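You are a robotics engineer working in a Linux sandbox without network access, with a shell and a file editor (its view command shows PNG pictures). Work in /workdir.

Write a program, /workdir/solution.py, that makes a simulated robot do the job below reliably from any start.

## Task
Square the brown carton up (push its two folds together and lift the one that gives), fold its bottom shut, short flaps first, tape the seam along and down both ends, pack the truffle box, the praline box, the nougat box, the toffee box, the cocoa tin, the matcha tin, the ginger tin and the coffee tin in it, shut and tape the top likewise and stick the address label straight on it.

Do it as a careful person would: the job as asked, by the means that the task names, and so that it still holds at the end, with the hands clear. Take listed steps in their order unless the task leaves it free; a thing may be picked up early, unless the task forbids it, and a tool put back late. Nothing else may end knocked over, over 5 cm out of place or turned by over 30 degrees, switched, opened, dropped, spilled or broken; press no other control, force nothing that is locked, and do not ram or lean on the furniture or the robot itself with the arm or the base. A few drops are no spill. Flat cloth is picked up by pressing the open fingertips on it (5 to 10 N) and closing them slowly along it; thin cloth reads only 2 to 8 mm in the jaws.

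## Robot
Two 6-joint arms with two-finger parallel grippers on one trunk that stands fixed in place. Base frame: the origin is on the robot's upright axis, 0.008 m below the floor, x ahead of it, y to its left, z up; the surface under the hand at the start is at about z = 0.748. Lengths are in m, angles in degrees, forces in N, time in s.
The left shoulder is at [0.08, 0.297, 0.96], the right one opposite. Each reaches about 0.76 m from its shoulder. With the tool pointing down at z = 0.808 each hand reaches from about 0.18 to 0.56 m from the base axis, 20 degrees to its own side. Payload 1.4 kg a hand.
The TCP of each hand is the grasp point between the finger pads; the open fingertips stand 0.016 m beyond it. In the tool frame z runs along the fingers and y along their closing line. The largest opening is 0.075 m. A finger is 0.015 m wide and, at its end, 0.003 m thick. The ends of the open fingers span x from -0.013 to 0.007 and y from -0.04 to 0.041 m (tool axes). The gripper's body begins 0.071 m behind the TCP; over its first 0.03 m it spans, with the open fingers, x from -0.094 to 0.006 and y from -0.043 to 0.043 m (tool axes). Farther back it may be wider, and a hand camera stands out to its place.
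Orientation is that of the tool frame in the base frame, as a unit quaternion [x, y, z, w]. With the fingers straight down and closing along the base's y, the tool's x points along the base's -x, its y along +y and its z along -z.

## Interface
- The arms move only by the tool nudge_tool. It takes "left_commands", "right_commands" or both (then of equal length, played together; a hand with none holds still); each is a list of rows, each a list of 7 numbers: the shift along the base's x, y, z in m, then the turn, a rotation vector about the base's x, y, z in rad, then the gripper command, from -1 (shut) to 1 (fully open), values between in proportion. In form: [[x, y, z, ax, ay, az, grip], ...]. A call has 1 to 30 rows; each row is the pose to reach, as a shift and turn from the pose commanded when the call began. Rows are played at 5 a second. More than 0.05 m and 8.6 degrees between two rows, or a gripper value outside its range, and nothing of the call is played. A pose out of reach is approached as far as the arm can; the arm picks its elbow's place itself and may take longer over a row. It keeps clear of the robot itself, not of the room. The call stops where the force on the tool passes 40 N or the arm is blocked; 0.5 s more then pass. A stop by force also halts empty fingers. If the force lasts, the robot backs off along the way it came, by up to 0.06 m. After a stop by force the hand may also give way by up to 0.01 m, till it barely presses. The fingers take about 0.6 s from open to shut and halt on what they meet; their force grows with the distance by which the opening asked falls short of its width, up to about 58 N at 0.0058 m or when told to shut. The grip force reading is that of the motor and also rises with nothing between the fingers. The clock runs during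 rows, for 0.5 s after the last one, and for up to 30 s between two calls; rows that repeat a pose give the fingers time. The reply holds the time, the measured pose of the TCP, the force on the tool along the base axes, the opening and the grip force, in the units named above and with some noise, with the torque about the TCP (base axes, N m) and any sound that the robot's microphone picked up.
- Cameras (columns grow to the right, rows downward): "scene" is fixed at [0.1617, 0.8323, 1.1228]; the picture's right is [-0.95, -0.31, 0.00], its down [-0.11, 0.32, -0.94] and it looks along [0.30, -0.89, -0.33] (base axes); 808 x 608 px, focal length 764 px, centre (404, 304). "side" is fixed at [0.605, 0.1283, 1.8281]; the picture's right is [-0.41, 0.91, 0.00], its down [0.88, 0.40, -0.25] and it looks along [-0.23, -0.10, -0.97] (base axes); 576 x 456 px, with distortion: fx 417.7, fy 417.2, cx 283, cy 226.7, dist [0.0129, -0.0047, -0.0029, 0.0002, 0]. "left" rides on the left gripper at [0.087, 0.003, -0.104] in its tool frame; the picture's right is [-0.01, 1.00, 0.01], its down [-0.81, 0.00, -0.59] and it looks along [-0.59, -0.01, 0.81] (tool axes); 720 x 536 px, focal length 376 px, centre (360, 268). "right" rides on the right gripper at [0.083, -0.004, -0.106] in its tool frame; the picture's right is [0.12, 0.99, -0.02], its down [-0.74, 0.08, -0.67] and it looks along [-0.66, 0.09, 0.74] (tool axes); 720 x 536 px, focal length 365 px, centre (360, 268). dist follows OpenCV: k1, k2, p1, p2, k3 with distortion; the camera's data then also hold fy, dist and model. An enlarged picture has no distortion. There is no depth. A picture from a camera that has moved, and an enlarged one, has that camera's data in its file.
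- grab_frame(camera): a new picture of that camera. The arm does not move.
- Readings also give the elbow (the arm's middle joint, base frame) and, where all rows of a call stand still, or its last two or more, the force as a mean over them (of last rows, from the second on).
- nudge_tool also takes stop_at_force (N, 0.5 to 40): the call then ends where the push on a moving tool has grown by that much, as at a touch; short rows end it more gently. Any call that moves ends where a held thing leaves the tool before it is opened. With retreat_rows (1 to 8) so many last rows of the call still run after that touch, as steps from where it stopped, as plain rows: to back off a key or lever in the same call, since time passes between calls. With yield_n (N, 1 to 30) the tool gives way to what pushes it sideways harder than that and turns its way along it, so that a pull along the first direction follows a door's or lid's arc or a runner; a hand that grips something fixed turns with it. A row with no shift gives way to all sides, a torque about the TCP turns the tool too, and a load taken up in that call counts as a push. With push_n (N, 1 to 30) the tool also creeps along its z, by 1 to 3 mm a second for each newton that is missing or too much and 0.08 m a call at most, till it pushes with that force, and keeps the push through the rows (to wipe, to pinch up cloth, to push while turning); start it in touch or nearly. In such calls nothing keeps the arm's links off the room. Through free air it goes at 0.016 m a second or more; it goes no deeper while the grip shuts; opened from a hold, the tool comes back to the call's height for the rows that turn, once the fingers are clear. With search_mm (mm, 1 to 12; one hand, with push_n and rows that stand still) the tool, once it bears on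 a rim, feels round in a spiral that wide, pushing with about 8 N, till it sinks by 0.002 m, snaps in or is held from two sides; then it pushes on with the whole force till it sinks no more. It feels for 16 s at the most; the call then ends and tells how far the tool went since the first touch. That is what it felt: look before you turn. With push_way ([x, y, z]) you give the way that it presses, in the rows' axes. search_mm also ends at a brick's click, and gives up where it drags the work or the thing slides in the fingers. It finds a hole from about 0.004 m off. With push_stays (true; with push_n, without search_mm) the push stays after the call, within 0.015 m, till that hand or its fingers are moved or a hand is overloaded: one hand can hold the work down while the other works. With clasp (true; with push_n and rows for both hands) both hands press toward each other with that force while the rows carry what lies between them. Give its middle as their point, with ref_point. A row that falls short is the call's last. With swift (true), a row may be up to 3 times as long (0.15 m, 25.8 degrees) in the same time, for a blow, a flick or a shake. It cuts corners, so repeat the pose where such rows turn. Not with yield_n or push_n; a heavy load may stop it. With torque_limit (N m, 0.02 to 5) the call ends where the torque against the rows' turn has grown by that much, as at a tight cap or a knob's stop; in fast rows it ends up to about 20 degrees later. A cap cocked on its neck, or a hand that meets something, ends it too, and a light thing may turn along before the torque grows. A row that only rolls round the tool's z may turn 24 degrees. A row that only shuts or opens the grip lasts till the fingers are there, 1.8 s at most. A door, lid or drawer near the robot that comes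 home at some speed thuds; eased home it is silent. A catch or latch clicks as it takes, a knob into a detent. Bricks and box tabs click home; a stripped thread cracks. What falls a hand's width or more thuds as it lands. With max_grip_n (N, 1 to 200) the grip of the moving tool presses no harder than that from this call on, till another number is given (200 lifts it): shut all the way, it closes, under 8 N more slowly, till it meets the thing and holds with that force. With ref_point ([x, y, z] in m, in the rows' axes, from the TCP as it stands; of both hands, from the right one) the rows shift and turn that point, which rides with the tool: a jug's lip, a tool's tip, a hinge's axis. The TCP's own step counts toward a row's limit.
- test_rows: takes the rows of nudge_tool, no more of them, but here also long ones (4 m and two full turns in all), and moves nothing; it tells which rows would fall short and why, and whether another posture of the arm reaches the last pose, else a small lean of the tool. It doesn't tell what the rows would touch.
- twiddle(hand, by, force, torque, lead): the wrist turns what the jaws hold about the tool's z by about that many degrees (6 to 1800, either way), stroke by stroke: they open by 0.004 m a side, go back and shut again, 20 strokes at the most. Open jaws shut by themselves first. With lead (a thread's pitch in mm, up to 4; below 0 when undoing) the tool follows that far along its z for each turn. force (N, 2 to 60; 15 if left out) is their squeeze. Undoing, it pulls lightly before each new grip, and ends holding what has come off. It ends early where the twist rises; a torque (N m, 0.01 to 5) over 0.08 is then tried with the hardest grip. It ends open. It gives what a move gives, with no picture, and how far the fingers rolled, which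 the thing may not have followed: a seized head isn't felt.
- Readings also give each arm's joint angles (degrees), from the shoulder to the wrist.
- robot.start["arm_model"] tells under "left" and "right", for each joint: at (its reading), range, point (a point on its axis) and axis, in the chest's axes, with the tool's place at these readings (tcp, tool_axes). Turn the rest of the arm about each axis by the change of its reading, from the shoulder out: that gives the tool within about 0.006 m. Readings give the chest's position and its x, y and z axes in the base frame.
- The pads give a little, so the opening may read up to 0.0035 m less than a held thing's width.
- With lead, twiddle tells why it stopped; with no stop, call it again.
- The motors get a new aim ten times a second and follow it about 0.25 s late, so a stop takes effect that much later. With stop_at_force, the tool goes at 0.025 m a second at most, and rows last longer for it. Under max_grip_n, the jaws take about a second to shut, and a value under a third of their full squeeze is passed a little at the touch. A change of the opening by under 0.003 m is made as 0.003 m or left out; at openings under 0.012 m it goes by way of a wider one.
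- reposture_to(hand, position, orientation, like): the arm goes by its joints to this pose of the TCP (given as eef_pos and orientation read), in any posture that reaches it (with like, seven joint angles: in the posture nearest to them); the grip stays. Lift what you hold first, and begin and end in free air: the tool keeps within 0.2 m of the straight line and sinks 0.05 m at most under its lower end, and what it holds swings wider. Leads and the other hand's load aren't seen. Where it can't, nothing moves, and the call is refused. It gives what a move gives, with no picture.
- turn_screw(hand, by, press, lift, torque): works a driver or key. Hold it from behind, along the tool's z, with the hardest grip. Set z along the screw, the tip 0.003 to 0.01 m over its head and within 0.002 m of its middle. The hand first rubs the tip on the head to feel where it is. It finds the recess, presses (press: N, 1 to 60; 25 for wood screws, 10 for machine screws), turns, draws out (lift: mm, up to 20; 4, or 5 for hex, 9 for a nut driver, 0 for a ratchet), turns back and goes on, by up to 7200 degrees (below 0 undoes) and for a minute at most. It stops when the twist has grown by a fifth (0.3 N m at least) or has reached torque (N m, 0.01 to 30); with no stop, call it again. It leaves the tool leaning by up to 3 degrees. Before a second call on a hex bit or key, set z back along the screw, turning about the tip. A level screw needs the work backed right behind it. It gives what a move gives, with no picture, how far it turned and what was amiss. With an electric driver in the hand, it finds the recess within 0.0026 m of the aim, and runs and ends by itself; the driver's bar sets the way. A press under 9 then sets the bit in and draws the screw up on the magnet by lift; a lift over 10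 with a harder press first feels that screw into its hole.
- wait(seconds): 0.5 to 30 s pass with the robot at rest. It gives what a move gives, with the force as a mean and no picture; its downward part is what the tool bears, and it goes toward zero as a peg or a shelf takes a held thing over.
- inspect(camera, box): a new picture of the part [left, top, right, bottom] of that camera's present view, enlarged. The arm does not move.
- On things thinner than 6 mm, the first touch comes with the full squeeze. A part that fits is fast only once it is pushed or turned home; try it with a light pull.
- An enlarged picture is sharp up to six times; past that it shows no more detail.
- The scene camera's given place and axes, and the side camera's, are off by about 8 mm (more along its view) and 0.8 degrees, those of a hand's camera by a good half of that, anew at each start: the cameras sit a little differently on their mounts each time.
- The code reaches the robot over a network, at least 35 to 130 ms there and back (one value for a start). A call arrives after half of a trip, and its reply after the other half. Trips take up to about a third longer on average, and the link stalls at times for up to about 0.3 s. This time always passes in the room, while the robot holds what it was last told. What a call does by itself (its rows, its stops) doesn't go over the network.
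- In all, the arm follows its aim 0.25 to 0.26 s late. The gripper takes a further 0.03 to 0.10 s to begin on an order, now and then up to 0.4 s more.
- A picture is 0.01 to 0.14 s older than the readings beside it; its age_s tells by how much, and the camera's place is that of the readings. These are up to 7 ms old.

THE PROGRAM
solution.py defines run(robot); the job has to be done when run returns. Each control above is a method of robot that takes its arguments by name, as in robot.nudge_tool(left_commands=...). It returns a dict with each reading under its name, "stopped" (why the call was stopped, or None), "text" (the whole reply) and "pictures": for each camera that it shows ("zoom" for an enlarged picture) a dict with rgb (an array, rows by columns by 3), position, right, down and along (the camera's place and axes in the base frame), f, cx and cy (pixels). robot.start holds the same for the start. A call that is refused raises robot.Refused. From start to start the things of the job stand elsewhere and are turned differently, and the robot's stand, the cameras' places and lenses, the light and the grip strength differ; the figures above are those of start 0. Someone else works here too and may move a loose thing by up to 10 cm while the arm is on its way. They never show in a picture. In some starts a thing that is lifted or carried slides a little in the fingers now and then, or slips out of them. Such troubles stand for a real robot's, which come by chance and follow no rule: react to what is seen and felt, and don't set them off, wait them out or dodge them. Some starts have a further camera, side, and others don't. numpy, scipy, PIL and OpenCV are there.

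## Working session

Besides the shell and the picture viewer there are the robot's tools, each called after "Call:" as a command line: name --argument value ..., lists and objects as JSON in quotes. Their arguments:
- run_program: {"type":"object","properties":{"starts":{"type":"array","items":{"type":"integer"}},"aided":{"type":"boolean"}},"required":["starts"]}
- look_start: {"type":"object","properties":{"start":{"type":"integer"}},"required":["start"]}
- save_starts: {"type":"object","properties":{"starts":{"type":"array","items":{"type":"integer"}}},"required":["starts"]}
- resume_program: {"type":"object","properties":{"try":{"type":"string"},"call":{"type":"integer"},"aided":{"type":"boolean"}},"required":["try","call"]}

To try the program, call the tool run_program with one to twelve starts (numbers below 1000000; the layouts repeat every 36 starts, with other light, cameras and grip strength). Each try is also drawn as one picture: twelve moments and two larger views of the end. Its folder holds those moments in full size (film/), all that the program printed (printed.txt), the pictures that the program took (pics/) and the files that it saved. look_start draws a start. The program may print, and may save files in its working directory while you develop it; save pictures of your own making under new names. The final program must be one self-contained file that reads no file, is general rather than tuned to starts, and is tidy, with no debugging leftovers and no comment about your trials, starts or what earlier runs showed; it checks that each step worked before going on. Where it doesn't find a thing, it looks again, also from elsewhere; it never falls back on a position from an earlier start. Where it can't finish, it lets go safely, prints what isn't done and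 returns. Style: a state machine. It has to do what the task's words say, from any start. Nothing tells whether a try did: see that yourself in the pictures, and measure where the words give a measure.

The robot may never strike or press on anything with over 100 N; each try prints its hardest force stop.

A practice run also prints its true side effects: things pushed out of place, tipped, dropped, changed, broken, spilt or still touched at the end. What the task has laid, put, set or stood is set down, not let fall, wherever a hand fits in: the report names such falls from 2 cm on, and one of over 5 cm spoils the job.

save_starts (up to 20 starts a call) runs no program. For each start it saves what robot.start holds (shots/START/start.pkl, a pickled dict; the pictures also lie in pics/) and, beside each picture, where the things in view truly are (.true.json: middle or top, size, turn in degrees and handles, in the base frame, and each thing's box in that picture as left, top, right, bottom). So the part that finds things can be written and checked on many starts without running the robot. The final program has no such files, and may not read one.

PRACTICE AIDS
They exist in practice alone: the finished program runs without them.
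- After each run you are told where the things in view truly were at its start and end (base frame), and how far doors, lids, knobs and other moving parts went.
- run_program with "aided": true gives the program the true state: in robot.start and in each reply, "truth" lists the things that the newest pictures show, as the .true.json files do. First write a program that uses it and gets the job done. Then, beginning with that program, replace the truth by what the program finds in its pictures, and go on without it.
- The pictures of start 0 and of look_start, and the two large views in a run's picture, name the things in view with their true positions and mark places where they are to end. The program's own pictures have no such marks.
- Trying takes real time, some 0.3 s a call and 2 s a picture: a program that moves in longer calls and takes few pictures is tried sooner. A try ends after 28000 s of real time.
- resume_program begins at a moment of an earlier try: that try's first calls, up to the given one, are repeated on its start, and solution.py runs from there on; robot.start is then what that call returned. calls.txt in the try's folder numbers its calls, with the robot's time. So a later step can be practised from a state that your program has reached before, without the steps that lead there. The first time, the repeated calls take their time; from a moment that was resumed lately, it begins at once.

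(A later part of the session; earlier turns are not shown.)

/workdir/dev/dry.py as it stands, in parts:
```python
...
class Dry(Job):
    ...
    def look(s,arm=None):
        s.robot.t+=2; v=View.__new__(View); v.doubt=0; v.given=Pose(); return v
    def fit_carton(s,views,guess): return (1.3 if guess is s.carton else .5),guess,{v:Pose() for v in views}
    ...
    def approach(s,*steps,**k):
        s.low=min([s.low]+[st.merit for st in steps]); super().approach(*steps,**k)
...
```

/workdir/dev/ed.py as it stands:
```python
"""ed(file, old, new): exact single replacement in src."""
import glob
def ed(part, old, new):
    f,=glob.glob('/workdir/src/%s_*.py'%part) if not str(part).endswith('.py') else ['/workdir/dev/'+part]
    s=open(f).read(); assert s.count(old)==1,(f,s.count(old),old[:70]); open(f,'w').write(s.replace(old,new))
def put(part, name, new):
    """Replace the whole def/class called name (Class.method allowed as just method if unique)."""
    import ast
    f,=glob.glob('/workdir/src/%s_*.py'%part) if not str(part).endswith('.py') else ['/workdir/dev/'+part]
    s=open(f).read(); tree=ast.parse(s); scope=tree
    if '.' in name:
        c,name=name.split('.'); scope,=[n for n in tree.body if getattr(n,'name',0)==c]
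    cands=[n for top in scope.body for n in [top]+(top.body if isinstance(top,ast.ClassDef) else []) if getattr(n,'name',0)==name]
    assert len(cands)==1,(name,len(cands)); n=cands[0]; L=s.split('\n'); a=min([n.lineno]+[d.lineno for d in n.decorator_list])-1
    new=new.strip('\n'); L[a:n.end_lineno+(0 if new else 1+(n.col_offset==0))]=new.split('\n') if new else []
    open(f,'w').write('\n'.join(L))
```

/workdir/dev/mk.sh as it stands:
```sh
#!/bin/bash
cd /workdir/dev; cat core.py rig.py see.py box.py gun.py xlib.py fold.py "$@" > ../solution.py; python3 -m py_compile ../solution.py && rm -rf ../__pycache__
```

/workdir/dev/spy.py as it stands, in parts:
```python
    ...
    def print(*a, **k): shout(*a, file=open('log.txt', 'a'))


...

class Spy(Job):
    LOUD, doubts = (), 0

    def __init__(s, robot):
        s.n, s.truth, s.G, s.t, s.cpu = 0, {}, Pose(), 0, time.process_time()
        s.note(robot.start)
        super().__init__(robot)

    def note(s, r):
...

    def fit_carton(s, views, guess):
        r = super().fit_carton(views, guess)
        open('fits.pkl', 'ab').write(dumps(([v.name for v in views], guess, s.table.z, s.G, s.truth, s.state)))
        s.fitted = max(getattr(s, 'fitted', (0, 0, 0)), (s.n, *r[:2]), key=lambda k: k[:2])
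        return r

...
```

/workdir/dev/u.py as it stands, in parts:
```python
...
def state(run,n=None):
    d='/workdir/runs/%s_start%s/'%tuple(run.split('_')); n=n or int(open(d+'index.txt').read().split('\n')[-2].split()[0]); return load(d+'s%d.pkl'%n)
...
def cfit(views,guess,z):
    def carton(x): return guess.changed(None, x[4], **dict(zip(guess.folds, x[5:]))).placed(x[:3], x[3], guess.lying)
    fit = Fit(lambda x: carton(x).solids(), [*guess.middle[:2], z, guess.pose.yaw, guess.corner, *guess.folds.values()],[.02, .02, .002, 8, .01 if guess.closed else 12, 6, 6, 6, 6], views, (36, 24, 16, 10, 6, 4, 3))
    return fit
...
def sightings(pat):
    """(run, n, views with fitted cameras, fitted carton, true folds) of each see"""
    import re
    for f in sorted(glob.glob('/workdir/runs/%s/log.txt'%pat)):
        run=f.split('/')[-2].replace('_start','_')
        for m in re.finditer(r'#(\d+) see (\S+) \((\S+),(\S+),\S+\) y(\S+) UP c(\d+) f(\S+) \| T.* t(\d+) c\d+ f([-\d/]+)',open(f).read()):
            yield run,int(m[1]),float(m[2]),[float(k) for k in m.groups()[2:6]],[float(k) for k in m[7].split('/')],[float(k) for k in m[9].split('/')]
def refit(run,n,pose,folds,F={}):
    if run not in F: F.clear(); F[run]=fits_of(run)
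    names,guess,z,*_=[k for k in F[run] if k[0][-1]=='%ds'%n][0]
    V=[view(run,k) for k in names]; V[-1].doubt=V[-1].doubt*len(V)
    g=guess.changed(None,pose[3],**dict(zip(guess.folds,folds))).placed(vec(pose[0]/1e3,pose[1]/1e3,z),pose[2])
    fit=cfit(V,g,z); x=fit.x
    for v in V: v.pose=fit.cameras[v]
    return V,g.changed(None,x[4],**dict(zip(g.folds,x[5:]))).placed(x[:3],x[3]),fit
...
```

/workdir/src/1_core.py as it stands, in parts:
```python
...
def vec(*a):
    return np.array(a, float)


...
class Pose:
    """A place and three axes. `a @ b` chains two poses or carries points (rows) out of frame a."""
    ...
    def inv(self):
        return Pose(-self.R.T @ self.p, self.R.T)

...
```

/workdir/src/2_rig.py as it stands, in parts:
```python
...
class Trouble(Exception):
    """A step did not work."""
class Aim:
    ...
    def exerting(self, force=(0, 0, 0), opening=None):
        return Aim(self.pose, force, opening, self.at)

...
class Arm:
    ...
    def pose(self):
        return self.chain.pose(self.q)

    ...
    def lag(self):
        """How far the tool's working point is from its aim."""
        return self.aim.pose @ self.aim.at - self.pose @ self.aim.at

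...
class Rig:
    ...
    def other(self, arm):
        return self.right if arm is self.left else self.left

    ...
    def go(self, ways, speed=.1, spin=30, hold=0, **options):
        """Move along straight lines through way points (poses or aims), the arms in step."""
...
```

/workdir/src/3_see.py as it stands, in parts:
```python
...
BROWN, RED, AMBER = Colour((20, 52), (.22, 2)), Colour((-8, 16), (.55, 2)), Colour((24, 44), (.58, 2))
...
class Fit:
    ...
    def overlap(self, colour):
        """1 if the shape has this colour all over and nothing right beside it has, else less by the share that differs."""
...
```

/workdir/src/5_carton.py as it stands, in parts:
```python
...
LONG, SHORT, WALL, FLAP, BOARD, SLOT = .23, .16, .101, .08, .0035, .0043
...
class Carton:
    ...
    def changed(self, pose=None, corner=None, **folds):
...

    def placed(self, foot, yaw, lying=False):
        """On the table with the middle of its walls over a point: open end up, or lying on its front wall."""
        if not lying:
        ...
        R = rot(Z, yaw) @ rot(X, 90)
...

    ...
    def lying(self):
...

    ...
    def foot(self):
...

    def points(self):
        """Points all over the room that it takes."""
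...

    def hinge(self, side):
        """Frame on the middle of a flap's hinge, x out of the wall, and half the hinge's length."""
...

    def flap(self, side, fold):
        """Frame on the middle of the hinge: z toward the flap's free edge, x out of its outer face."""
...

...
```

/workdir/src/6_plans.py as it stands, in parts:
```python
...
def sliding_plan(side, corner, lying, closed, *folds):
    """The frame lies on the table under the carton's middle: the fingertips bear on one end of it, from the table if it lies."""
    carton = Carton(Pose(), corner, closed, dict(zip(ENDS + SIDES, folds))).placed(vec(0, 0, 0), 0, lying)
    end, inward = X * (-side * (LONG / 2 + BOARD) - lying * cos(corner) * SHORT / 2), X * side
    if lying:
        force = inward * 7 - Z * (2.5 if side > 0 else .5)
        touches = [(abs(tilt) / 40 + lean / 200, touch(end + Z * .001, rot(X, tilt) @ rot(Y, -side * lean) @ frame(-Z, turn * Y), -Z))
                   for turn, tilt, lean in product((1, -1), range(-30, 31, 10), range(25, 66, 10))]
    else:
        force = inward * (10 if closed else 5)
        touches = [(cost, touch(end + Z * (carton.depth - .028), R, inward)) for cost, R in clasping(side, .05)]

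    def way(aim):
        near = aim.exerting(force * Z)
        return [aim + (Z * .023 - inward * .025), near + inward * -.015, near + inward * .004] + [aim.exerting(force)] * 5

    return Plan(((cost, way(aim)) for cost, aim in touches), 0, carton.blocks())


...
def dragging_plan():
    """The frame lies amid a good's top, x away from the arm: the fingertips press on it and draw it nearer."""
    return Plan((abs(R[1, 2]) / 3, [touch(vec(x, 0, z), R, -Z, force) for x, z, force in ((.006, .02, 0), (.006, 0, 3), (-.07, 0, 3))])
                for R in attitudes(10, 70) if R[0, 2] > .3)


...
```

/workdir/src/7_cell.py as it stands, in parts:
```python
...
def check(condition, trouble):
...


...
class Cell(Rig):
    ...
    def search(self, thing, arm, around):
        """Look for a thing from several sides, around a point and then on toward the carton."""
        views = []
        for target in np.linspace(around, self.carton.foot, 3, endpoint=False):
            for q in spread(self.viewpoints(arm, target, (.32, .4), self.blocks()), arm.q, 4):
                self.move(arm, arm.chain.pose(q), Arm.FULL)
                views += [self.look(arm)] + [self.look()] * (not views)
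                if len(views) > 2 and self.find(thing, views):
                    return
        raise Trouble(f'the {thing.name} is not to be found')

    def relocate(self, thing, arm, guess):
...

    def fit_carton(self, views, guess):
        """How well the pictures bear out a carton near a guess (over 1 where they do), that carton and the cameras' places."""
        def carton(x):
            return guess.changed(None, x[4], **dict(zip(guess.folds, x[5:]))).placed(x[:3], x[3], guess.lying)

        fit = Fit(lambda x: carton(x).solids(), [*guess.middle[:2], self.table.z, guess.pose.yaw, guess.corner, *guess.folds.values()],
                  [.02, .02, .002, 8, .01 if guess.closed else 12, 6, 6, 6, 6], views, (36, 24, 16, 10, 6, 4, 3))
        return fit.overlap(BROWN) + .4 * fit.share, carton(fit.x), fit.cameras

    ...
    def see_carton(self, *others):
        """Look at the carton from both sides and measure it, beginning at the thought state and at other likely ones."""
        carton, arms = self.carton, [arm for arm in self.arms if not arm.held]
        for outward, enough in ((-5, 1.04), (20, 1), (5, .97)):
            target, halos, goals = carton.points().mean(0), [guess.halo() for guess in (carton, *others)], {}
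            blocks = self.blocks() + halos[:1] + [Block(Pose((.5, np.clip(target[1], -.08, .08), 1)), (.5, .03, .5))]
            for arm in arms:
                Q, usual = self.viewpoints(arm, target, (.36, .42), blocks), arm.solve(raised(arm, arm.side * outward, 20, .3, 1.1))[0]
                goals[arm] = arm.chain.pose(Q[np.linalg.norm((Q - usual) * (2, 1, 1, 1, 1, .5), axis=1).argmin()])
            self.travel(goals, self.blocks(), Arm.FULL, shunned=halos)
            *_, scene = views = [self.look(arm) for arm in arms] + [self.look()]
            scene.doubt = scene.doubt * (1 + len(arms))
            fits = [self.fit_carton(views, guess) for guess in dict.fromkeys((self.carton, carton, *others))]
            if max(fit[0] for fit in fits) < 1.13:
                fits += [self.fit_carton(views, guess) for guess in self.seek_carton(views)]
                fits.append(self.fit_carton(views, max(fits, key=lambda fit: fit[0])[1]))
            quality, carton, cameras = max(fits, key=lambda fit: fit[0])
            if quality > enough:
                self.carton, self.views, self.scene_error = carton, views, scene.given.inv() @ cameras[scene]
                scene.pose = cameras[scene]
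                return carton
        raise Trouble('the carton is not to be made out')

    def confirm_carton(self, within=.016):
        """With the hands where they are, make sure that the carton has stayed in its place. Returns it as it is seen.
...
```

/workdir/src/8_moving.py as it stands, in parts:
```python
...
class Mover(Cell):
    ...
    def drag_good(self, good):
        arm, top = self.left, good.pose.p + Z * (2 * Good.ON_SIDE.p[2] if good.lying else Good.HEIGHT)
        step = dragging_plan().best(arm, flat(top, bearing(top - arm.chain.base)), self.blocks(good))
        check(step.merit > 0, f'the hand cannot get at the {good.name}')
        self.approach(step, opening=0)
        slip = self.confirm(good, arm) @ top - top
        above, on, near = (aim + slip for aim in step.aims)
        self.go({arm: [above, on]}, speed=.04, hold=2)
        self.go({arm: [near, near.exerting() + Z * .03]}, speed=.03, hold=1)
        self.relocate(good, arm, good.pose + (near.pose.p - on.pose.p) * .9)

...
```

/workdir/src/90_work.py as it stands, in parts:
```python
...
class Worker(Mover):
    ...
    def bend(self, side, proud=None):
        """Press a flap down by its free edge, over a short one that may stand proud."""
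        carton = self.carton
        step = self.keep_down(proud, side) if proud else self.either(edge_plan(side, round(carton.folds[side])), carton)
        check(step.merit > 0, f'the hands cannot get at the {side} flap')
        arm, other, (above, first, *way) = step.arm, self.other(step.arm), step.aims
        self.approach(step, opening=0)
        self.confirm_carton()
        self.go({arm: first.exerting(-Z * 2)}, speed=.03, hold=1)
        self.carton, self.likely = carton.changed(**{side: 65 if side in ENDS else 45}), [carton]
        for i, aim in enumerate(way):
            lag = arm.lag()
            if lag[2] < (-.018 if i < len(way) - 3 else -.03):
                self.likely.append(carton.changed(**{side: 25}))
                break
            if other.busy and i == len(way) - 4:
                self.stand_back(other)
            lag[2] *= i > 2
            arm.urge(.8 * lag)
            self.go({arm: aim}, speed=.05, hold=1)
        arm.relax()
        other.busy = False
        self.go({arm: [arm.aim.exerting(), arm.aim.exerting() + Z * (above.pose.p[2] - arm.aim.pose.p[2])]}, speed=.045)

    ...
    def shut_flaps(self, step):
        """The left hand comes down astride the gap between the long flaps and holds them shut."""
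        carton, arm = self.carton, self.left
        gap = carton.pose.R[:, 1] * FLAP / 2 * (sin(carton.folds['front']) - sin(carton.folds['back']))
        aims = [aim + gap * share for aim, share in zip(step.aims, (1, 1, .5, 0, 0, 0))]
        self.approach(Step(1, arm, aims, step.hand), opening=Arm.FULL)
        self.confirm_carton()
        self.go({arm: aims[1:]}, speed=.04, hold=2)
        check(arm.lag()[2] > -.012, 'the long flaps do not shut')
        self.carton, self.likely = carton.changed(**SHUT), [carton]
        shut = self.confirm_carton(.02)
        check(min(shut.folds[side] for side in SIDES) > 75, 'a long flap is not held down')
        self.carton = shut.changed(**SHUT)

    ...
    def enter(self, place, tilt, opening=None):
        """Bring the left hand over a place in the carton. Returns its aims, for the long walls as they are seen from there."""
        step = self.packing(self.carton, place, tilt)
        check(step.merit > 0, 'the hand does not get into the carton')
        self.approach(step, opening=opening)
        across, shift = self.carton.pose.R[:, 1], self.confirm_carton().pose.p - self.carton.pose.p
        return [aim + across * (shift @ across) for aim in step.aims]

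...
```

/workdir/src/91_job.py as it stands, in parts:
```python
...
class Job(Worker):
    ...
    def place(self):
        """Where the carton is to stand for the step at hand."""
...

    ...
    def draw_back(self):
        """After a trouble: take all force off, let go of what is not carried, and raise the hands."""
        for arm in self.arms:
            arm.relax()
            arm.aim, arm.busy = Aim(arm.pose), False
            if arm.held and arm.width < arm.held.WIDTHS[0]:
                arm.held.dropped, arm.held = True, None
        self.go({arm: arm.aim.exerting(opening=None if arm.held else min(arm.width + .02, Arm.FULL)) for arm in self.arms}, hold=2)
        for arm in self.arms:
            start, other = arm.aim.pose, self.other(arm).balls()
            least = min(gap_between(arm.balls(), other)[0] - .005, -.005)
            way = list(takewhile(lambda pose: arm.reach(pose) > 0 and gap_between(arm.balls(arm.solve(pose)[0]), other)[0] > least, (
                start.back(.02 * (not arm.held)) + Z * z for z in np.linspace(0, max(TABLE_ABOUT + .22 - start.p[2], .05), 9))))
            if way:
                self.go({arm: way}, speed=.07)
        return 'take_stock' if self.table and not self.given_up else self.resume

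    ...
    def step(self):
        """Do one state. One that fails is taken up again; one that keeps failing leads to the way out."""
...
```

```bash
cd /workdir; sed -n '/^class Thing/,/^class Feeder/p' src/4_things.py; awk '$1>330 && $1<470 {printf "%s ", $1}' runs/093_start38/index.txt; echo; awk '$1>370 && $1<470 {printf "%s ", $1}' runs/093_start51/index.txt
```

```text
class Thing:
    """Something that stands upright, with its frame at its foot."""
    SURE, TURN = .65, 4

    def __init__(self, name):
        self.name, self.pose, self.dropped = name, None, False

    def find(self, views, height, allowed):
        """Seek it all over the allowed part of the table."""
        place, yaw, score = seek(self.probes(lambda colour, z: votes(views, colour, height + z)), self.YAWS, allowed)
        return score > self.SURE and self.refine(views, flat(place + Z * height, yaw))

    def refine(self, views, guess):
        """Measure it near a guess. Tells how well the pictures bear it out: 0 if it is not there."""
        fit = Fit(lambda x: self.solids(flat(x[:3], x[3])), [*guess.p, guess.yaw], (.01, .01, .0015, self.TURN), views, step=6)
        there = fit.share > .33 and fit.count > 12
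        if there:
            self.pose = flat(fit.x[:3], fit.x[3])
        return fit.share * there

    def balls(self, pose):
        return np.column_stack([pose @ self.BALLS[:, :3], self.BALLS[:, 3]])


class Good(Thing):
    """A box or tin to be packed. If it has fallen on its side, its lid faces along x."""
    HEIGHT, WEIGHT, WIDTHS, BALANCE, BALLS = .0365, .4, (.03, .068), vec(0, 0, .018), np.array([(0, 0, .018, .028)])
    OUTLINE, ON_SIDE, TURN, SURE = oblong(-.023, .023, -.023, .023), Pose((-HEIGHT / 2, 0, .0232), rot(Y, 90)), 15, .5

    def __init__(self, name, colour, lying=False):
        super().__init__(name)
        self.colour, self.packed, self.lying = colour, False, lying

    @property
    def square(self):
        return self.lying or isinstance(self, Box)

    def body(self, pose):
        return pose @ self.ON_SIDE if self.lying else pose

    def probes(self, votes_at):
        top = votes_at(self.colour, self.HEIGHT - .004)
        return [(votes_at(self.colour, .015), filled(self.OUTLINE * .7), .7), (top, border(self.OUTLINE * .8), .5),
                (top, border(self.OUTLINE * 1.35), -.5), (top, disc(0, 0, .05), -.3)]

    def find(self, views, height, allowed):
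        """One that was dropped is also sought lying."""
        self.lying = False
        best = super().find(views, height, allowed)
        if self.dropped:
            place, turn, score = seek(Good.probes(self, lambda colour, z: votes(views, colour, height + z)), Box.YAWS, allowed)
            for lying, yaw in [(False, turn)] + [(True, turn + more) for more in (0, 45, 90, 135)] if score > .4 else ():
                trial = type(self)(self.name, self.colour, lying)
                merit = trial.refine(views, flat(place + Z * height, yaw)) - .06 * lying
                if merit > best:
                    best, self.pose, self.lying = merit, trial.pose, lying
            if self.lying and self.printed(views, -1) > self.printed(views, 1):
                self.pose = self.pose @ flat((0, 0, 0), 180)
        return best

    def printed(self, views, end):
        """Above 0 if an end of the lying good is seen to bear print, as its lid does; below 0 if it is seen to be plain."""
        points, normal = self.body(self.pose) @ np.insert(filled(disc(0, 0, .013)), 2, self.HEIGHT * (end > 0), 1), self.pose.R[:, 0] * end
        seen = [view for view in views if unit(view.pose.p - points[0]) @ normal > .4 and view.shows(points, view.project(points)).all()]
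        return sum(np.clip(view.colours(view.project(points)).std(0).max() / .08, 0, 2) - 1 for view in seen)


class Box(Good):
    YAWS = range(0, 90, 10)

    def solids(self, pose):
        return [Solid(self.body(pose), self.OUTLINE, 0, .036, self.colour)]

    def blocks(self):
        return [Block(self.body(self.pose) @ Pose(Z * .018), (.023, .023, .018))]


class Tin(Good):
    YAWS, SURE = (0,), .65

    def probes(self, votes_at):
        lid, body = votes_at(CREAM, self.HEIGHT), votes_at(self.colour, self.HEIGHT - .007)
        return [(lid, filled(disc(0, 0, .012)), .6), (lid, disc(0, 0, .028), -.4), (body, disc(0, 0, .021), .7),
                (votes_at(self.colour, .012), disc(0, 0, .01), .3), (body, disc(0, 0, .045), -.7)]

    def solids(self, pose):
        body = Solid(self.body(pose), disc(0, 0, .0233), 0, .037, self.colour)
        return [body] if self.lying else [body, Solid(pose, disc(0, 0, .018, 16), .037, .0372, CREAM)]

    def blocks(self):
        return [Block(self.body(self.pose) @ flat(Z * .0185, yaw), (.0215, .0125, .0185)) for yaw in (0, 60, 120)]


def all_goods():
    return [Box('truffle box', Colour((148, 188), (.33, 2))), Box('praline box', Colour((200, 235), (.4, 2))),
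            Box('nougat box', Colour((315, 357), (.3, .8))), Box('toffee box', Colour((16, 37), (.6, 2))),
            Tin('cocoa tin', RED), Tin('matcha tin', Colour((62, 105), (.38, 2))),
            Tin('ginger tin', Colour((32, 54), (.55, 2))), Tin('coffee tin', Colour(light=(-1, .36)))]


class Gun(Thing):
    """The tape gun, lying on its side: x runs from the handle to the nose."""
    YAWS, WIDTHS = range(-180, 180, 5), (.012, .03)
    ROLLER, ROLLER_RADIUS, BALANCE, WEIGHT = vec(.1422, -.052, .03), .0115, vec(.015, 0, .029), 4.4
    HANDLE, ROLL, HUB = oblong(-.153, -.024, -.0272, -.0078), disc(.036, .0095, .0537, 28), disc(.036, .0095, .0373, 24)
    BALLS = np.array([(*p, .029, .028) for p in disc(.038, .009, .028, 8)]
                     + [(.1422, -.052, z, .0115) for z in (.012, .029, .044)]
                     + [(x, y, z, r) for x, y, r in ((.122, -.036, .012), (.1, -.04, .014)) for z in (.014, .041)]
                     + [(x, -.0175, .027, .014) for x in np.linspace(-.141, -.03, 6)])

    def probes(self, votes_at):
        red, amber, handle = votes_at(RED, .052), votes_at(AMBER, .045), votes_at(RED, .03)
        return [(red, filled(disc(.036, .0095, .03)), .5), (amber, disc(.036, .0095, .047), .5),
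                (handle, line((-.145, -.0175), (-.03, -.0175)), .7)]

    def solids(self, pose):
        return [Solid(pose, self.ROLL, .003, .052, AMBER), Solid(pose, self.HUB, .052, .0525, RED),
                Solid(pose, self.HANDLE, .0125, .043, RED), Solid(pose, oblong(.08, .154, -.064, -.02), 0, .056)]

    def blocks(self):
        return [Block(self.pose @ flat((.036, .0095, .027), yaw), (.05, .029, .027)) for yaw in (0, 60, 120)] + [
            Block(self.pose @ Pose((.118, -.04, .027)), (.036, .024, .027)),
            Block(self.pose @ Pose((-.085, -.0175, .022)), (.069, .011, .022))]


class Feeder(Thing):
341 355 401 404 408 450 453 457 
379 382 386 400 413 428 443 459 
```

```bash
cd /workdir; dev/q <<'E'
from ed import *
ed(6,"((.006, .02, 0), (.006, 0, 3), (-.07, 0, 3))","((.01, .02, 0), (.01, 0, 6), (-.065, 0, 6))")
ed(8,"""        self.go({arm: [above, on]}, speed=.04, hold=2)
        self.go({arm: [near, near.exerting() + Z * .03]}, speed=.03, hold=1)
""","""        self.go({arm: [above, on.exerting(-Z), on]}, speed=.04, hold=2)
        self.go({arm: [near, near.exerting(), near.exerting() + Z * .03]}, speed=.03, hold=1)
        good.upset = True
""")
ed(4,"self.name, self.pose, self.dropped = name","self.name, self.pose, self.upset = name")
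ed(4,"One that was dropped is also sought lying.","One that may have been upset is also sought lying.")
ed(4,"if self.dropped:","if self.upset:")
ed(91,"arm.held.dropped, arm.held","arm.held.upset, arm.held")
ed(7,"""                    return
        raise Trouble(f'the {thing.name} is not to be found')""","""                    return
            thing.upset = True
        raise Trouble(f'the {thing.name} is not to be found')""")
ed(7,"""            quality, carton, cameras = max(fits, key=lambda fit: fit[0])
            if quality > enough:""","""            for side in carton.folds:
                low, high = np.percentile([guess.folds[side] for guess in (self.carton, *others)], (0, 100))
                if high - low > 10:
                    best = max(fits, key=lambda fit: fit[0])[1]
                    fits += [self.fit_carton(views, best.changed(**{side: fold})) for fold in np.arange(low, high - 5, 14)]
            quality, carton, cameras = max(fits, key=lambda fit: fit[0])
            if quality > enough:""")
put(7,'Cell.confirm_carton','''    def confirm_carton(self, hand=None, within=.016):
        """With the hands where they are, make sure that the carton has stayed in its place. Returns it as one of them sees it.

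        A difference that comes again after a new measurement lies with the cameras, so more is allowed then.
        """
        views = {arm: self.look(arm) for arm in (*self.arms, None) if not arm or arm.held is not self.gun}
        quality, carton, cameras = self.fit_carton(list(views.values()), self.carton)
        if quality < .95 - .07 * self.doubts or np.abs(carton.points() - self.carton.points())[:, :2].max() > within + .006 * self.doubts:
            self.doubts += 1
            raise Trouble('the carton has shifted')
        self.doubts, carton = 0, carton.changed(views[hand].pose @ cameras[views[hand]].inv() @ carton.pose)
        return carton.placed(vec(*carton.foot[:2], self.table.z), carton.pose.yaw, carton.lying)
''')
ed(90,"shut = self.confirm_carton(.02)","shut = self.confirm_carton(within=.02)")
ed(90,"self.confirm_carton().pose.p - self.carton.pose.p","self.confirm_carton(self.left).pose.p - self.carton.pose.p")
ed(90,"""        arm, other, (above, first, *way) = step.arm, self.other(step.arm), step.aims
        self.approach(step, opening=0)
        self.confirm_carton()
        self.go({arm: first.exerting(-Z * 2)}, speed=.03, hold=1)
""","""        arm, other, outward = step.arm, self.other(step.arm), carton.hinge(side)[0].R[:, 0]
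        self.approach(step, opening=0)
        thought, seen = (state.flap(side, state.folds[side]) @ (Z * FLAP) for state in (carton, self.confirm_carton(arm)))
        above, first, *way = (aim + outward * np.clip((seen - thought) @ outward, -.008, .008) for aim in step.aims)
        self.go({arm: [above, first.exerting(-Z * 2)]}, speed=.03, hold=1)
        check(arm.lag()[2] < .012, f'the fingertips miss the {side} flap')
""")
ed(90,"""                self.likely.append(carton.changed(**{side: 25}))
""","")
ed(6,"force = inward * (10 if closed else 5)","force = inward * (16 if closed else 6)")
E
grep -n "sliding_plan\|near = aim" src/*.py; grep -n "dropped" src/*.py dev/*.py; grep -n "confirm_carton\|def see_carton" -A3 dev/dry.py
```

```text
src/6_plans.py:134:def sliding_plan(side, corner, lying, closed, *folds):
src/6_plans.py:147:        near = aim.exerting(force * Z)
src/8_moving.py:278:        return [sliding_plan(arm.side, *shape).best(arm, frames, blocks, None, least) for arm in self.arms]
```

```bash
cd /workdir; cat dev/dry.py | head -60; dev/q <<'E'
from u import *
prev=None; N=0
for k in [k for p in ('093*','090*') for k in sightings(p)]:
    if prev and prev[0]==k[0]:
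        ch=[i for i in range(4) if k[4][i]-prev[4][i]>10]
        if ch:
            try: V,c,fit=refit(k[0],k[1],k[3],k[4])
            except Exception: continue
            q=lambda f:f.overlap(BROWN)+.4*f.share
            fits=[(q(fit),fit.x[5:])]; N+=1
            for i in ch:
                for a in np.arange(prev[4][i],k[4][i]-5,14):
                    f=cfit(V,c.changed(**{list(c.folds)[i]:a}),c.foot[2]); fits.append((q(f),f.x[5:]))
            b=max(fits,key=lambda f:f[0]); other=max([f[0] for f in fits if np.abs(f[1]-b[1]).max()>8],default=0)
            if np.abs(b[1]-k[4]).max()>7 or b[0]-other<.01: print(k[0],k[1],k[4],'T',k[5],'->',b[1].round(),'%.3f'%(b[0]-other))
    prev=k
print(N)
E
```

```text
"""Dry run: ideal robot, beliefs are true."""
from u import *
import u, traceback
class Fake:
    class Refused(Exception): pass
    def __init__(s,n):
        s.start=dict(start_of(n)); s.t=0
        s.P={h:Pose(s.start[h+'_eef_pos'],Rotation.from_quat(s.start[h+'_orientation']).as_matrix()) for h in ('left','right')}; s.w={h:.075 for h in s.P}
    def nudge_tool(s,**k):
        r=dict(stopped=None,text='heard: rip')
        for h in s.P:
            if h+'_commands' in k:
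                c=k[h+'_commands'][-1]; n=len(k[h+'_commands'])
                s.P[h]=Pose(s.P[h].p+c[:3],expm(c[3:6])@s.P[h].R); s.w[h]=(c[6]+1)/2*.075
            r.update({h+'_eef_pos':s.P[h].p,h+'_orientation':Rotation.from_matrix(s.P[h].R).as_quat(),h+'_ft_force':np.zeros(3),h+'_gripper_width':max(s.w[h],s.job.want.get(h,0)),h+'_gripper_force':0})
        s.t+=n*.2+.7
        return r
STIFFNESS[:]=1e6
Label.refine=lambda s,v,g: setattr(s,"pose",g) or True
class Dry(Job):
    def __init__(s,n,lay):
        s.want={}; f=Fake(n); f.job=s; super().__init__(f); s.lay=lay; s.out=[]
    def calibrate(s):
        L=s.lay; s.table=Table.__new__(Table); s.table.pose=flat(*L['table']); s.table.z=L['carton'][2]
        s.carton=Carton(corner=2).placed(L['carton'][:3],L['carton'][3],True)
    def find(s,t,views): t.pose=flat((*s.lay[t.name.replace('tape ','').replace('label ','')][0][:2],s.table.z),s.lay[t.name.replace('tape ','').replace('label ','')][1]); return True
    def relocate(s,t,arm,g): t.pose=g; s.want.clear(); s.out.append('D'); return True
    def bare_spots(s): return 0
    def look(s,arm=None):
        s.robot.t+=2; v=View.__new__(View); v.doubt=0; v.given=Pose(); return v
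    def fit_carton(s,views,guess): return (1.3 if guess is s.carton else .5),guess,{v:Pose() for v in views}
    def confirm(s,t,arm):
        if t is not s.feeder and s.state!='return_gun' or t is s.gun and norm(t.pose.p-s.gun_home.p)>.01: s.want[arm.name]=.046 if isinstance(t,Good) else .02
        return Pose()
    def nudge_gun(s):
        s.gun.refine=lambda *a: True; s.out.append('N'); super().nudge_gun(); s.want.clear()
    def release(s,arm,o): s.want.pop(arm.name,0); super().release(arm,o)
    def approach(s,*steps,**k):
        s.low=min([s.low]+[st.merit for st in steps]); super().approach(*steps,**k)
    def shift_good(s,g,*a): s.out.append('g'); super().shift_good(g,*a)
    def turn_gun(s,*a): super().turn_gun(*a); s.out.append('GUN%d(%.2f,%.2f,%.0f)'%(s.gun_turned,*s.gun.pose.p[:2],s.gun.pose.yaw))
    def slide(s,g): super().slide(g); s.out.append('S(%.2f,%.2f,%.0f)'%(*g.foot[:2],g.pose.yaw))
    def gun_slip(s): return 0
    def carry_toward(s,*t): super().carry_toward(*t); s.out.append('C(%.2f,%.2f,%.0f)'%(*s.carton.pose.p[:2],s.carton.pose.yaw))
def dry(n,lay,tb=False):
    j=Dry(n%100,lay); t0=time.time(); last=None
    try:
        while j.state:
            if j.state!=last: j.low=1; t1=time.time(); last=j.state; k=0
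            j.state=getattr(j,j.state)(); k+=1
            check(k<25,'loop')
            if j.state!=last: j.out.append('%s:%.1f'%(last,j.low)+('/%.0fs'%(time.time()-t1) if time.time()-t1>3 else ''))
        r='ok'
    except Trouble as e:
        r='FAIL %s: %s @%s'%(j.state,e,[f.name for f in traceback.extract_tb(e.__traceback__)][2:-1])
    print(n,r,'cpu %.0f sim %.0f'%(time.time()-t0,j.robot.t),' '.join(j.out),flush=True)
    return j
LAY=pickle.load(open('/workdir/dev/layouts.pkl','rb'))
if __name__=='__main__':
    for n in map(int,sys.argv[1:]) if sys.argv[1:] else LAY: dry(n,LAY[n])
093_36 236 [66.0, 67.0, -1.0, -7.0] T [64.0, 65.0, -1.0, -6.0] -> [66. 43. -0. -8.] 0.000
093_36 252 [93.0, 68.0, -1.0, -8.0] T [103.0, 65.0, -1.0, -6.0] -> [80. 68. -1. -8.] 0.011
093_36 270 [93.0, 93.0, -1.0, -7.0] T [92.0, 93.0, -1.0, -6.0] -> [93. 82. -1. -7.] 0.009
093_36 368 [90.0, 90.0, 90.0, 90.0] T [92.0, 90.0, 90.0, 90.0] -> [90. 90. 75. 90.] 0.012
093_36 735 [68.0, -1.0, -1.0, -3.0] T [66.0, -0.0, -1.0, -2.0] -> [70. -1. -1. -3.] 0.002
093_36 771 [70.0, 65.0, -1.0, -1.0] T [66.0, 66.0, -1.0, -2.0] -> [70. 26. -1. -2.] 0.002
093_36 830 [93.0, 66.0, -1.0, -2.0] T [90.0, 65.0, -1.0, -2.0] -> [93. 66. -1. -2.] 0.002
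093_36 847 [93.0, 93.0, -1.0, -1.0] T [90.0, 94.0, -1.0, -2.0] -> [93. 93. -1. -1.] 0.000
093_38 155 [67.0, 0.0, -4.0, -1.0] T [73.0, -0.0, -4.0, 1.0] -> [74.  0. -4. -0.] 0.002
093_38 194 [93.0, 65.0, -4.0, 0.0] T [102.0, 65.0, -4.0, 1.0] -> [78. 65. -4. -0.] 0.003
093_38 211 [93.0, 93.0, -4.0, 0.0] T [102.0, 94.0, -4.0, 1.0] -> [93. 79. -3. -0.] 0.001
093_38 309 [90.0, 90.0, 90.0, 89.0] T [93.0, 90.0, 90.0, 90.0] -> [90. 90. 74. 88.] 0.013
093_39 203 [61.0, 67.0, -5.0, 0.0] T [59.0, 65.0, -6.0, 0.0] -> [61. 29. -6.  0.] 0.001
093_39 220 [93.0, 67.0, -5.0, -0.0] T [96.0, 65.0, -6.0, 0.0] -> [93. 67. -5. -0.] 0.001
093_39 237 [93.0, 93.0, -5.0, 0.0] T [96.0, 93.0, -6.0, 0.0] -> [93. 81. -6.  0.] 0.001
093_39 706 [70.0, 65.0, -1.0, -2.0] T [65.0, 70.0, -1.0, -3.0] -> [70. 65. -1. -2.] 0.004
093_39 721 [93.0, 65.0, -1.0, -2.0] T [94.0, 70.0, -1.0, -3.0] -> [84. 65. -1. -2.] 0.004
093_39 739 [93.0, 93.0, -1.0, -2.0] T [94.0, 94.0, -1.0, -3.0] -> [93. 79. -1. -2.] 0.005
093_39 844 [90.0, 90.0, 89.0, 90.0] T [94.0, 94.0, 90.0, 90.0] -> [90. 90. 69. 90.] 0.001
093_40 233 [66.0, 1.0, -5.0, 0.0] T [37.0, -0.0, -5.0, 1.0] -> [39.  1. -4.  0.] 0.069
093_40 255 [66.0, 65.0, -4.0, 0.0] T [37.0, 66.0, -5.0, 1.0] -> [66. 57. -4. -0.] 0.003
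093_40 286 [78.0, 93.0, -5.0, -2.0] T [37.0, 99.0, -6.0, -1.0] -> [78. 65. -5. -2.] 0.000
093_41 199 [67.0, 65.0, -4.0, 0.0] T [65.0, 66.0, -5.0, 1.0] -> [67. 65. -4.  0.] 0.003
093_41 214 [93.0, 65.0, -4.0, -1.0] T [97.0, 66.0, -5.0, 1.0] -> [81. 65. -4. -1.] 0.003
093_41 233 [93.0, 93.0, -4.0, -1.0] T [90.0, 94.0, -5.0, 1.0] -> [93. 65. -4. -1.] 0.000
093_41 733 [68.0, 65.0, 0.0, -4.0] T [66.0, 69.0, 0.0, -3.0] -> [68. 65.  0. -4.] 0.006
093_41 747 [93.0, 65.0, -0.0, -4.0] T [93.0, 69.0, 0.0, -3.0] -> [82. 65. -0. -4.] 0.003
093_41 764 [93.0, 93.0, -0.0, -3.0] T [93.0, 95.0, 0.0, -3.0] -> [93. 65. -0. -2.] 0.000
093_41 784 [93.0, 93.0, 45.0, -3.0] T [93.0, 95.0, 44.0, -3.0] -> [93. 93. 45. -4.] 0.008
093_45 174 [68.0, 1.0, 2.0, -4.0] T [66.0, -0.0, 0.0, -4.0] -> [68.  1.  2. -4.] 0.000
093_45 196 [68.0, 65.0, 1.0, -4.0] T [65.0, 66.0, -0.0, -4.0] -> [68. 65.  1. -4.] 0.003
093_45 232 [93.0, 93.0, 2.0, -6.0] T [107.0, 96.0, -0.0, -4.0] -> [93. 79.  2. -6.] 0.004
093_45 869 [65.0, -0.0, 1.0, -5.0] T [71.0, -0.0, -1.0, -3.0] -> [57. -0.  1. -5.] 0.002
093_45 891 [65.0, 65.0, -1.0, -3.0] T [71.0, 70.0, -1.0, -3.0] -> [66. 56. -1. -3.] 0.000
093_45 906 [93.0, 65.0, -0.0, -4.0] T [97.0, 70.0, -1.0, -3.0] -> [93. 65. -0. -4.] 0.006
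093_45 922 [93.0, 93.0, -1.0, -4.0] T [97.0, 96.0, -1.0, -3.0] -> [93. 93. -1. -4.] 0.003
093_46 190 [67.0, 65.0, -4.0, -1.0] T [64.0, 64.0, -5.0, 0.0] -> [67. 57. -5. -1.] 0.003
093_46 208 [93.0, 65.0, -5.0, -1.0] T [100.0, 64.0, -5.0, 0.0] -> [93. 65. -5. -1.] 0.001
093_46 225 [93.0, 93.0, -5.0, -0.0] T [92.0, 94.0, -5.0, 0.0] -> [93. 79. -5. -1.] 0.004
093_46 730 [71.0, 65.0, 1.0, -4.0] T [67.0, 69.0, 0.0, -4.0] -> [71. 16.  1. -4.] 0.005
093_46 745 [93.0, 65.0, 0.0, -4.0] T [95.0, 69.0, 0.0, -4.0] -> [93. 65.  0. -3.] 0.001
093_46 759 [93.0, 78.0, 0.0, -3.0] T [95.0, 78.0, 0.0, -4.0] -> [93. 78.  0. -3.] 0.004
093_46 873 [90.0, 90.0, 90.0, 91.0] T [95.0, 90.0, 90.0, 90.0] -> [90. 80. 90. 91.] 0.003
093_47 186 [64.0, 65.0, 0.0, -0.0] T [62.0, 64.0, 0.0, -0.0] -> [64. 57.  0. -1.] 0.001
093_47 201 [93.0, 65.0, 0.0, -1.0] T [103.0, 64.0, 0.0, -0.0] -> [93. 65.  0. -1.] 0.003
093_47 217 [93.0, 93.0, 0.0, -1.0] T [92.0, 93.0, 0.0, -0.0] -> [93. 79.  0. -1.] 0.000
093_47 368 [90.0, 90.0, 88.0, 88.0] T [92.0, 90.0, 90.0, 90.0] -> [90. 90. 88. 88.] 0.005
093_47 733 [70.0, -1.0, 1.0, -4.0] T [67.0, -0.0, -0.0, -3.0] -> [46. -1.  1. -3.] 0.001
093_47 767 [70.0, 65.0, -0.0, -3.0] T [67.0, 69.0, -0.0, -3.0] -> [71. 57. -0. -3.] 0.001
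093_47 784 [93.0, 65.0, -0.0, -4.0] T [95.0, 69.0, -0.0, -3.0] -> [93. 65. -0. -4.] 0.003
093_47 800 [93.0, 93.0, -0.0, -3.0] T [95.0, 95.0, -0.0, -3.0] -> [93. 79. -0. -3.] 0.005
093_47 820 [93.0, 93.0, 43.0, -1.0] T [95.0, 95.0, 25.0, -3.0] -> [93. 93. 25. -2.] 0.059
093_50 225 [62.0, 65.0, 0.0, -6.0] T [59.0, 68.0, -0.0, -4.0] -> [62. 57.  0. -6.] 0.003
093_50 243 [93.0, 65.0, 0.0, -6.0] T [102.0, 68.0, -0.0, -4.0] -> [93. 65.  0. -6.] 0.003
093_50 262 [93.0, 93.0, 0.0, -6.0] T [102.0, 94.0, -0.0, -4.0] -> [93. 65.  0. -6.] 0.000
093_50 360 [90.0, 90.0, 90.0, 91.0] T [93.0, 91.0, 90.0, 90.0] -> [90. 90. 82. 91.] 0.074
093_50 761 [70.0, 0.0, -1.0, -3.0] T [67.0, -1.0, -2.0, -4.0] -> [70. -0. -1. -3.] 0.003
093_50 783 [70.0, 65.0, -2.0, -3.0] T [67.0, 71.0, -2.0, -4.0] -> [70. 55. -2. -3.] 0.002
093_50 801 [93.0, 64.0, -1.0, -3.0] T [93.0, 71.0, -2.0, -4.0] -> [84. 64. -2. -3.] 0.009
093_50 815 [93.0, 93.0, -2.0, -3.0] T [92.0, 92.0, -1.0, -4.0] -> [93. 78. -2. -3.] 0.006
093_50 863 [93.0, 93.0, 43.0, 44.0] T [92.0, 92.0, 43.0, -3.0] -> [93. 93. 42. -2.] 0.125
093_51 188 [68.0, 65.0, 0.0, -6.0] T [65.0, 65.0, -1.0, -4.0] -> [68. 65.  0. -6.] 0.003
093_51 218 [93.0, 65.0, -1.0, -6.0] T [104.0, 65.0, -1.0, -4.0] -> [81. 65. -1. -6.] 0.004
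093_51 236 [93.0, 93.0, -1.0, -5.0] T [95.0, 94.0, -1.0, -4.0] -> [93. 79. -1. -5.] 0.001
090_38 173 [64.0, 65.0, -4.0, 0.0] T [62.0, 66.0, -4.0, 1.0] -> [63. 65. -4.  0.] 0.002
090_38 189 [93.0, 65.0, -4.0, -0.0] T [101.0, 65.0, -4.0, 1.0] -> [78. 65. -4. -0.] 0.013
090_38 205 [93.0, 93.0, -4.0, 0.0] T [101.0, 94.0, -4.0, 1.0] -> [93. 79. -4. -0.] 0.001
090_39 238 [67.0, 65.0, -2.0, 0.0] T [65.0, 66.0, -2.0, 0.0] -> [67. 65. -2.  0.] 0.001
090_39 254 [93.0, 65.0, -1.0, -1.0] T [100.0, 66.0, -2.0, 0.0] -> [70. 64. -1. -1.] 0.001
090_39 273 [93.0, 93.0, -1.0, 0.0] T [92.0, 94.0, -2.0, 0.0] -> [93. 93. -1.  0.] 0.000
090_39 389 [90.0, 90.0, 90.0, 91.0] T [92.0, 91.0, 90.0, 90.0] -> [90. 90. 84. 91.] 0.003
090_43 202 [67.0, 65.0, -4.0, 0.0] T [64.0, 65.0, -5.0, 0.0] -> [67. 57. -3.  0.] 0.005
090_43 219 [93.0, 65.0, -4.0, -1.0] T [103.0, 65.0, -5.0, 0.0] -> [81. 65. -4. -0.] 0.003
090_43 236 [93.0, 93.0, -4.0, -1.0] T [93.0, 94.0, -5.0, 0.0] -> [93. 79. -4. -1.] 0.000
090_43 282 [93.0, 93.0, 52.0, 47.0] T [-1.0, 46.0, 0.0, 93.0] -> [93. 93. 52. 16.] 0.008
090_43 367 [90.0, 90.0, 90.0, 90.0] T [93.0, 90.0, 90.0, 90.0] -> [90. 90. 91. 77.] 0.015
090_43 731 [70.0, 65.0, 2.0, -2.0] T [68.0, 72.0, 0.0, -2.0] -> [70. 65.  1. -2.] 0.009
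090_43 746 [93.0, 65.0, 0.0, -1.0] T [92.0, 71.0, 0.0, -2.0] -> [93. 65.  0. -1.] 0.002
090_43 763 [93.0, 93.0, 1.0, -2.0] T [92.0, 96.0, 0.0, -2.0] -> [93. 79.  1. -1.] 0.002
090_46 207 [67.0, 65.0, -4.0, -0.0] T [64.0, 64.0, -5.0, 0.0] -> [67. 65. -4. -0.] 0.001
090_46 224 [93.0, 66.0, -5.0, -0.0] T [100.0, 64.0, -5.0, 0.0] -> [81. 66. -5. -0.] 0.004
090_46 240 [93.0, 93.0, -5.0, -0.0] T [92.0, 93.0, -5.0, 0.0] -> [93. 80. -4. -0.] 0.001
090_51 187 [66.0, 65.0, -1.0, -6.0] T [64.0, 66.0, -1.0, -5.0] -> [66. 65. -1. -6.] 0.004
090_51 218 [93.0, 65.0, -2.0, -7.0] T [105.0, 65.0, -1.0, -5.0] -> [80. 65. -2. -7.] 0.005
090_51 236 [93.0, 93.0, -1.0, -6.0] T [95.0, 94.0, -1.0, -5.0] -> [93. 79. -1. -6.] 0.002
090_51 849 [70.0, 65.0, -1.0, -0.0] T [69.0, 69.0, -1.0, 0.0] -> [71. 45. -1. -0.] 0.002
090_51 881 [78.0, 93.0, -1.0, 0.0] T [78.0, 96.0, -1.0, 0.0] -> [78. 79. -1.  0.] 0.002
090_52 157 [66.0, 1.0, 0.0, -0.0] T [74.0, -0.0, -0.0, 1.0] -> [67.  1.  0. -0.] 0.007
090_52 179 [67.0, 65.0, 1.0, -1.0] T [65.0, 65.0, -0.0, 1.0] -> [67. 44.  1. -1.] 0.003
090_52 196 [93.0, 66.0, 0.0, -0.0] T [100.0, 65.0, -0.0, 1.0] -> [81. 67.  0. -1.] 0.013
090_52 213 [93.0, 93.0, 1.0, 0.0] T [100.0, 94.0, -0.0, 1.0] -> [93. 80.  1. -1.] 0.002
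090_52 693 [68.0, 65.0, -0.0, -1.0] T [66.0, 66.0, 0.0, -2.0] -> [68. 42.  2. -3.] 0.008
090_52 710 [93.0, 65.0, -0.0, -3.0] T [95.0, 66.0, 0.0, -2.0] -> [82. 65.  0. -3.] 0.008
090_52 729 [93.0, 93.0, -0.0, -3.0] T [95.0, 96.0, 0.0, -2.0] -> [93. 79.  0. -3.] 0.007
090_53 207 [64.0, 66.0, -0.0, 0.0] T [62.0, 64.0, -1.0, 0.0] -> [64. 58. -0.  0.] 0.005
090_53 223 [93.0, 66.0, -0.0, -0.0] T [98.0, 64.0, -1.0, 0.0] -> [78. 66. -0. -1.] 0.022
090_53 239 [93.0, 93.0, -0.0, -1.0] T [91.0, 89.0, -1.0, 0.0] -> [93. 80. -0. -0.] 0.000
090_53 336 [90.0, 90.0, 90.0, 90.0] T [91.0, 90.0, 90.0, 90.0] -> [90. 90. 90. 90.] 0.010
090_53 682 [66.0, 65.0, -1.0, -2.0] T [64.0, 66.0, -0.0, -3.0] -> [66. 42. -1. -2.] 0.003
090_53 697 [93.0, 65.0, -1.0, -1.0] T [91.0, 66.0, -0.0, -3.0] -> [80. 65. -1. -1.] 0.002
090_53 714 [93.0, 93.0, -1.0, -1.0] T [91.0, 95.0, -0.0, -3.0] -> [93. 93. -1. -1.] 0.002
090_53 816 [90.0, 90.0, 89.0, 88.0] T [91.0, 94.0, 90.0, 90.0] -> [90. 90. 88. 88.] 0.003
181
```

```bash
cd /workdir; dev/q <<'E'
from ed import *
ed(7,"""                    fits += [self.fit_carton(views, best.changed(**{side: fold})) for fold in np.arange(low, high - 5, 14)]
""","""                    fits += [self.fit_carton(views, best.changed(**{side: fold}), .04) for fold in np.arange(low, min(high - 5, 65), 14)]
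""")
ed(7,"def fit_carton(self, views, guess):","def fit_carton(self, views, guess, handicap=0.):")
ed(7,"return fit.overlap(BROWN) + .4 * fit.share,","return fit.overlap(BROWN) + .4 * fit.share - handicap,")
ed('spy.py',"""    def fit_carton(s, views, guess):
        r = super().fit_carton(views, guess)""","""    def fit_carton(s, views, guess, *a):
        r = super().fit_carton(views, guess, *a)""")
ed('spy.py',"class Spy(Job):","Thing.upset = False\n\n\nclass Spy(Job):")
ed('dry.py',"def fit_carton(s,views,guess)","def fit_carton(s,views,guess,*a)")
ed('dry.py',"v.given=Pose()","v.given=v.pose=Pose()")
import re,glob
out=[]
for f in sorted(glob.glob('/workdir/runs/09[03]*/trace.txt')):
    seq=[]
    for l in list(open(f))+['#0 0 x']:
        w=l.split()
        if w[2].endswith('.bend'): seq.append(int(w[4].split(',')[-1][:-1]))
        elif seq:
            if len(seq)>=12: out.append((min(seq),seq[-2]))
            seq=[]
print(sorted(out)[:14],len(out))
E
src/mk.sh "def UNTIL(job): return job.state=='turn_over' or job.n>520" "RESUME=(355,400)"; cat src/mk.sh
```

```text
[(-33, 0), (-13, 1), (-13, 2), (-13, 4), (-13, 7), (-12, 3), (-12, 4), (-10, 7), (-9, -5), (-9, 2), (-9, 2), (-9, 3), (-9, 3), (-9, 5)] 57
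#!/bin/sh
# mk.sh            -> clean final program
# mk.sh 'python'   -> with the development layer and these extra lines
cd /workdir; cat src/[0-9]*.py > solution.py
if [ $# -gt 0 ]; then cat dev/spy.py >> solution.py; printf '%s\n' "$@" >> solution.py; fi
python3 -m py_compile solution.py
```

Call:
resume_program --try "093_start38" --call 355 --aided true

```text
start 38: the program ran to its end; ended at 968 s after 196 calls; force stops 0; side effects: none; picture: runs/094_start38/film.png
truly, at the start (base frame, m): brown carton middle [0.457, 0.132, 0.733], turned -83.0 degrees; truffle box middle [0.674, 0.479, 0.749], turned -23.0 degrees; brown carton inside top [0.413, 0.126, 0.814], turned -83.0 degrees; praline box middle [0.463, 0.288, 0.749], turned -113.0 degrees; nougat box middle [0.532, 0.505, 0.749], turned -26.0 degrees; toffee box middle [0.516, 0.361, 0.749], turned 90.0 degrees; cocoa tin middle [0.671, 0.202, 0.749], turned 92.0 degrees; matcha tin middle [0.431, 0.429, 0.749], turned -12.0 degrees; ginger tin middle [0.613, 0.378, 0.749], turned 166.0 degrees; coffee tin middle [0.773, 0.273, 0.749], turned 63.0 degrees; address label middle [0.428, -0.443, 0.806], turned -114.0 degrees; brown carton back bottom flap middle [0.387, -0.038, 0.742], turned to 0.0 degrees (shut 90.0, open 0.0); brown carton front bottom flap middle [0.367, 0.12, 0.733], turned to 0.0 degrees (shut 90.0, open 0.0); brown carton left bottom flap middle [0.366, 0.156, 0.739], turned to 0.0 degrees (shut 90.0, open 0.0); brown carton back wall middle [0.478, -0.026, 0.742], turned to 178.0 degrees (shut 90.0, open 0.0); brown carton left wall middle [0.453, 0.167, 0.739], turned to 2.0 degrees (shut 90.0, open 0.0)
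truly, at the end (base frame, m): brown carton middle [0.529, -0.082, 0.862], turned 139.0 degrees; truffle box middle [0.379, 0.262, 0.749], turned -64.0 degrees; brown carton inside top [0.476, -0.144, 0.907], turned 139.0 degrees; praline box middle [0.414, 0.516, 0.749], turned -149.0 degrees; nougat box middle [0.532, 0.505, 0.749], turned -26.0 degrees; toffee box middle [0.516, 0.361, 0.749], turned 90.0 degrees; cocoa tin middle [0.469, 0.262, 0.749], turned 87.0 degrees; matcha tin middle [0.431, 0.429, 0.749], turned -12.0 degrees; ginger tin middle [0.408, 0.336, 0.749], turned 166.0 degrees; coffee tin middle [0.746, 0.28, 0.754], turned 76.0 degrees; address label middle [0.428, -0.443, 0.806], turned -114.0 degrees; brown carton back bottom flap middle [0.444, -0.172, 0.913], turned to 90.3 degrees (shut 90.0, open 0.0); brown carton back wall middle [0.418, -0.202, 0.862], turned to 92.3 degrees (shut 90.0, open 0.0); brown carton right bottom flap middle [0.415, -0.094, 0.909], turned to 90.4 degrees (shut 90.0, open 0.0); brown carton left bottom flap middle [0.532, -0.191, 0.907], turned to 93.4 degrees (shut 90.0, open 0.0); brown carton front bottom flap middle [0.502, -0.113, 0.913], turned to 89.9 degrees (shut 90.0, open 0.0)
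truly, parts that move: brown carton back bottom flap turns from 90 (shut) to 0 (open) degrees: 0 at the start, -16.4 to 90.3 on the way, 90.3 at the end; brown carton front bottom flap turns from 90 (shut) to 0 (open) degrees: 0 at the start, -1.4 to 90.3 on the way, 89.9 at the end; brown carton left bottom flap turns from 90 (shut) to 0 (open) degrees: 0 at the start, -0.3 to 160.5 on the way, 93.4 at the end; brown carton back wall turns from 90 (shut) to 0 (open) degrees: 178 at the start, 45 to 178 on the way, 92.3 at the end; brown carton left wall turns from 90 (shut) to 0 (open) degrees: 2 at the start, 2 to 135 on the way, 87.7 at the end; brown carton back top flap turns from 90 (shut) to 0 (open) degrees: 0 at the start, 0 to 1.4 on the way, 1.4 at the end; brown carton left top flap turns from 90 (shut) to 0 (open) degrees: 0 at the start, -0.9 to 0 on the way, -0.9 at the end; brown carton front top flap turns from 90 (shut) to 0 (open) degrees: 0 at the start, 0 to 1.8 on the way, 0.6 at the end
done 3 {('gather', 3, 0): 4} 551
```

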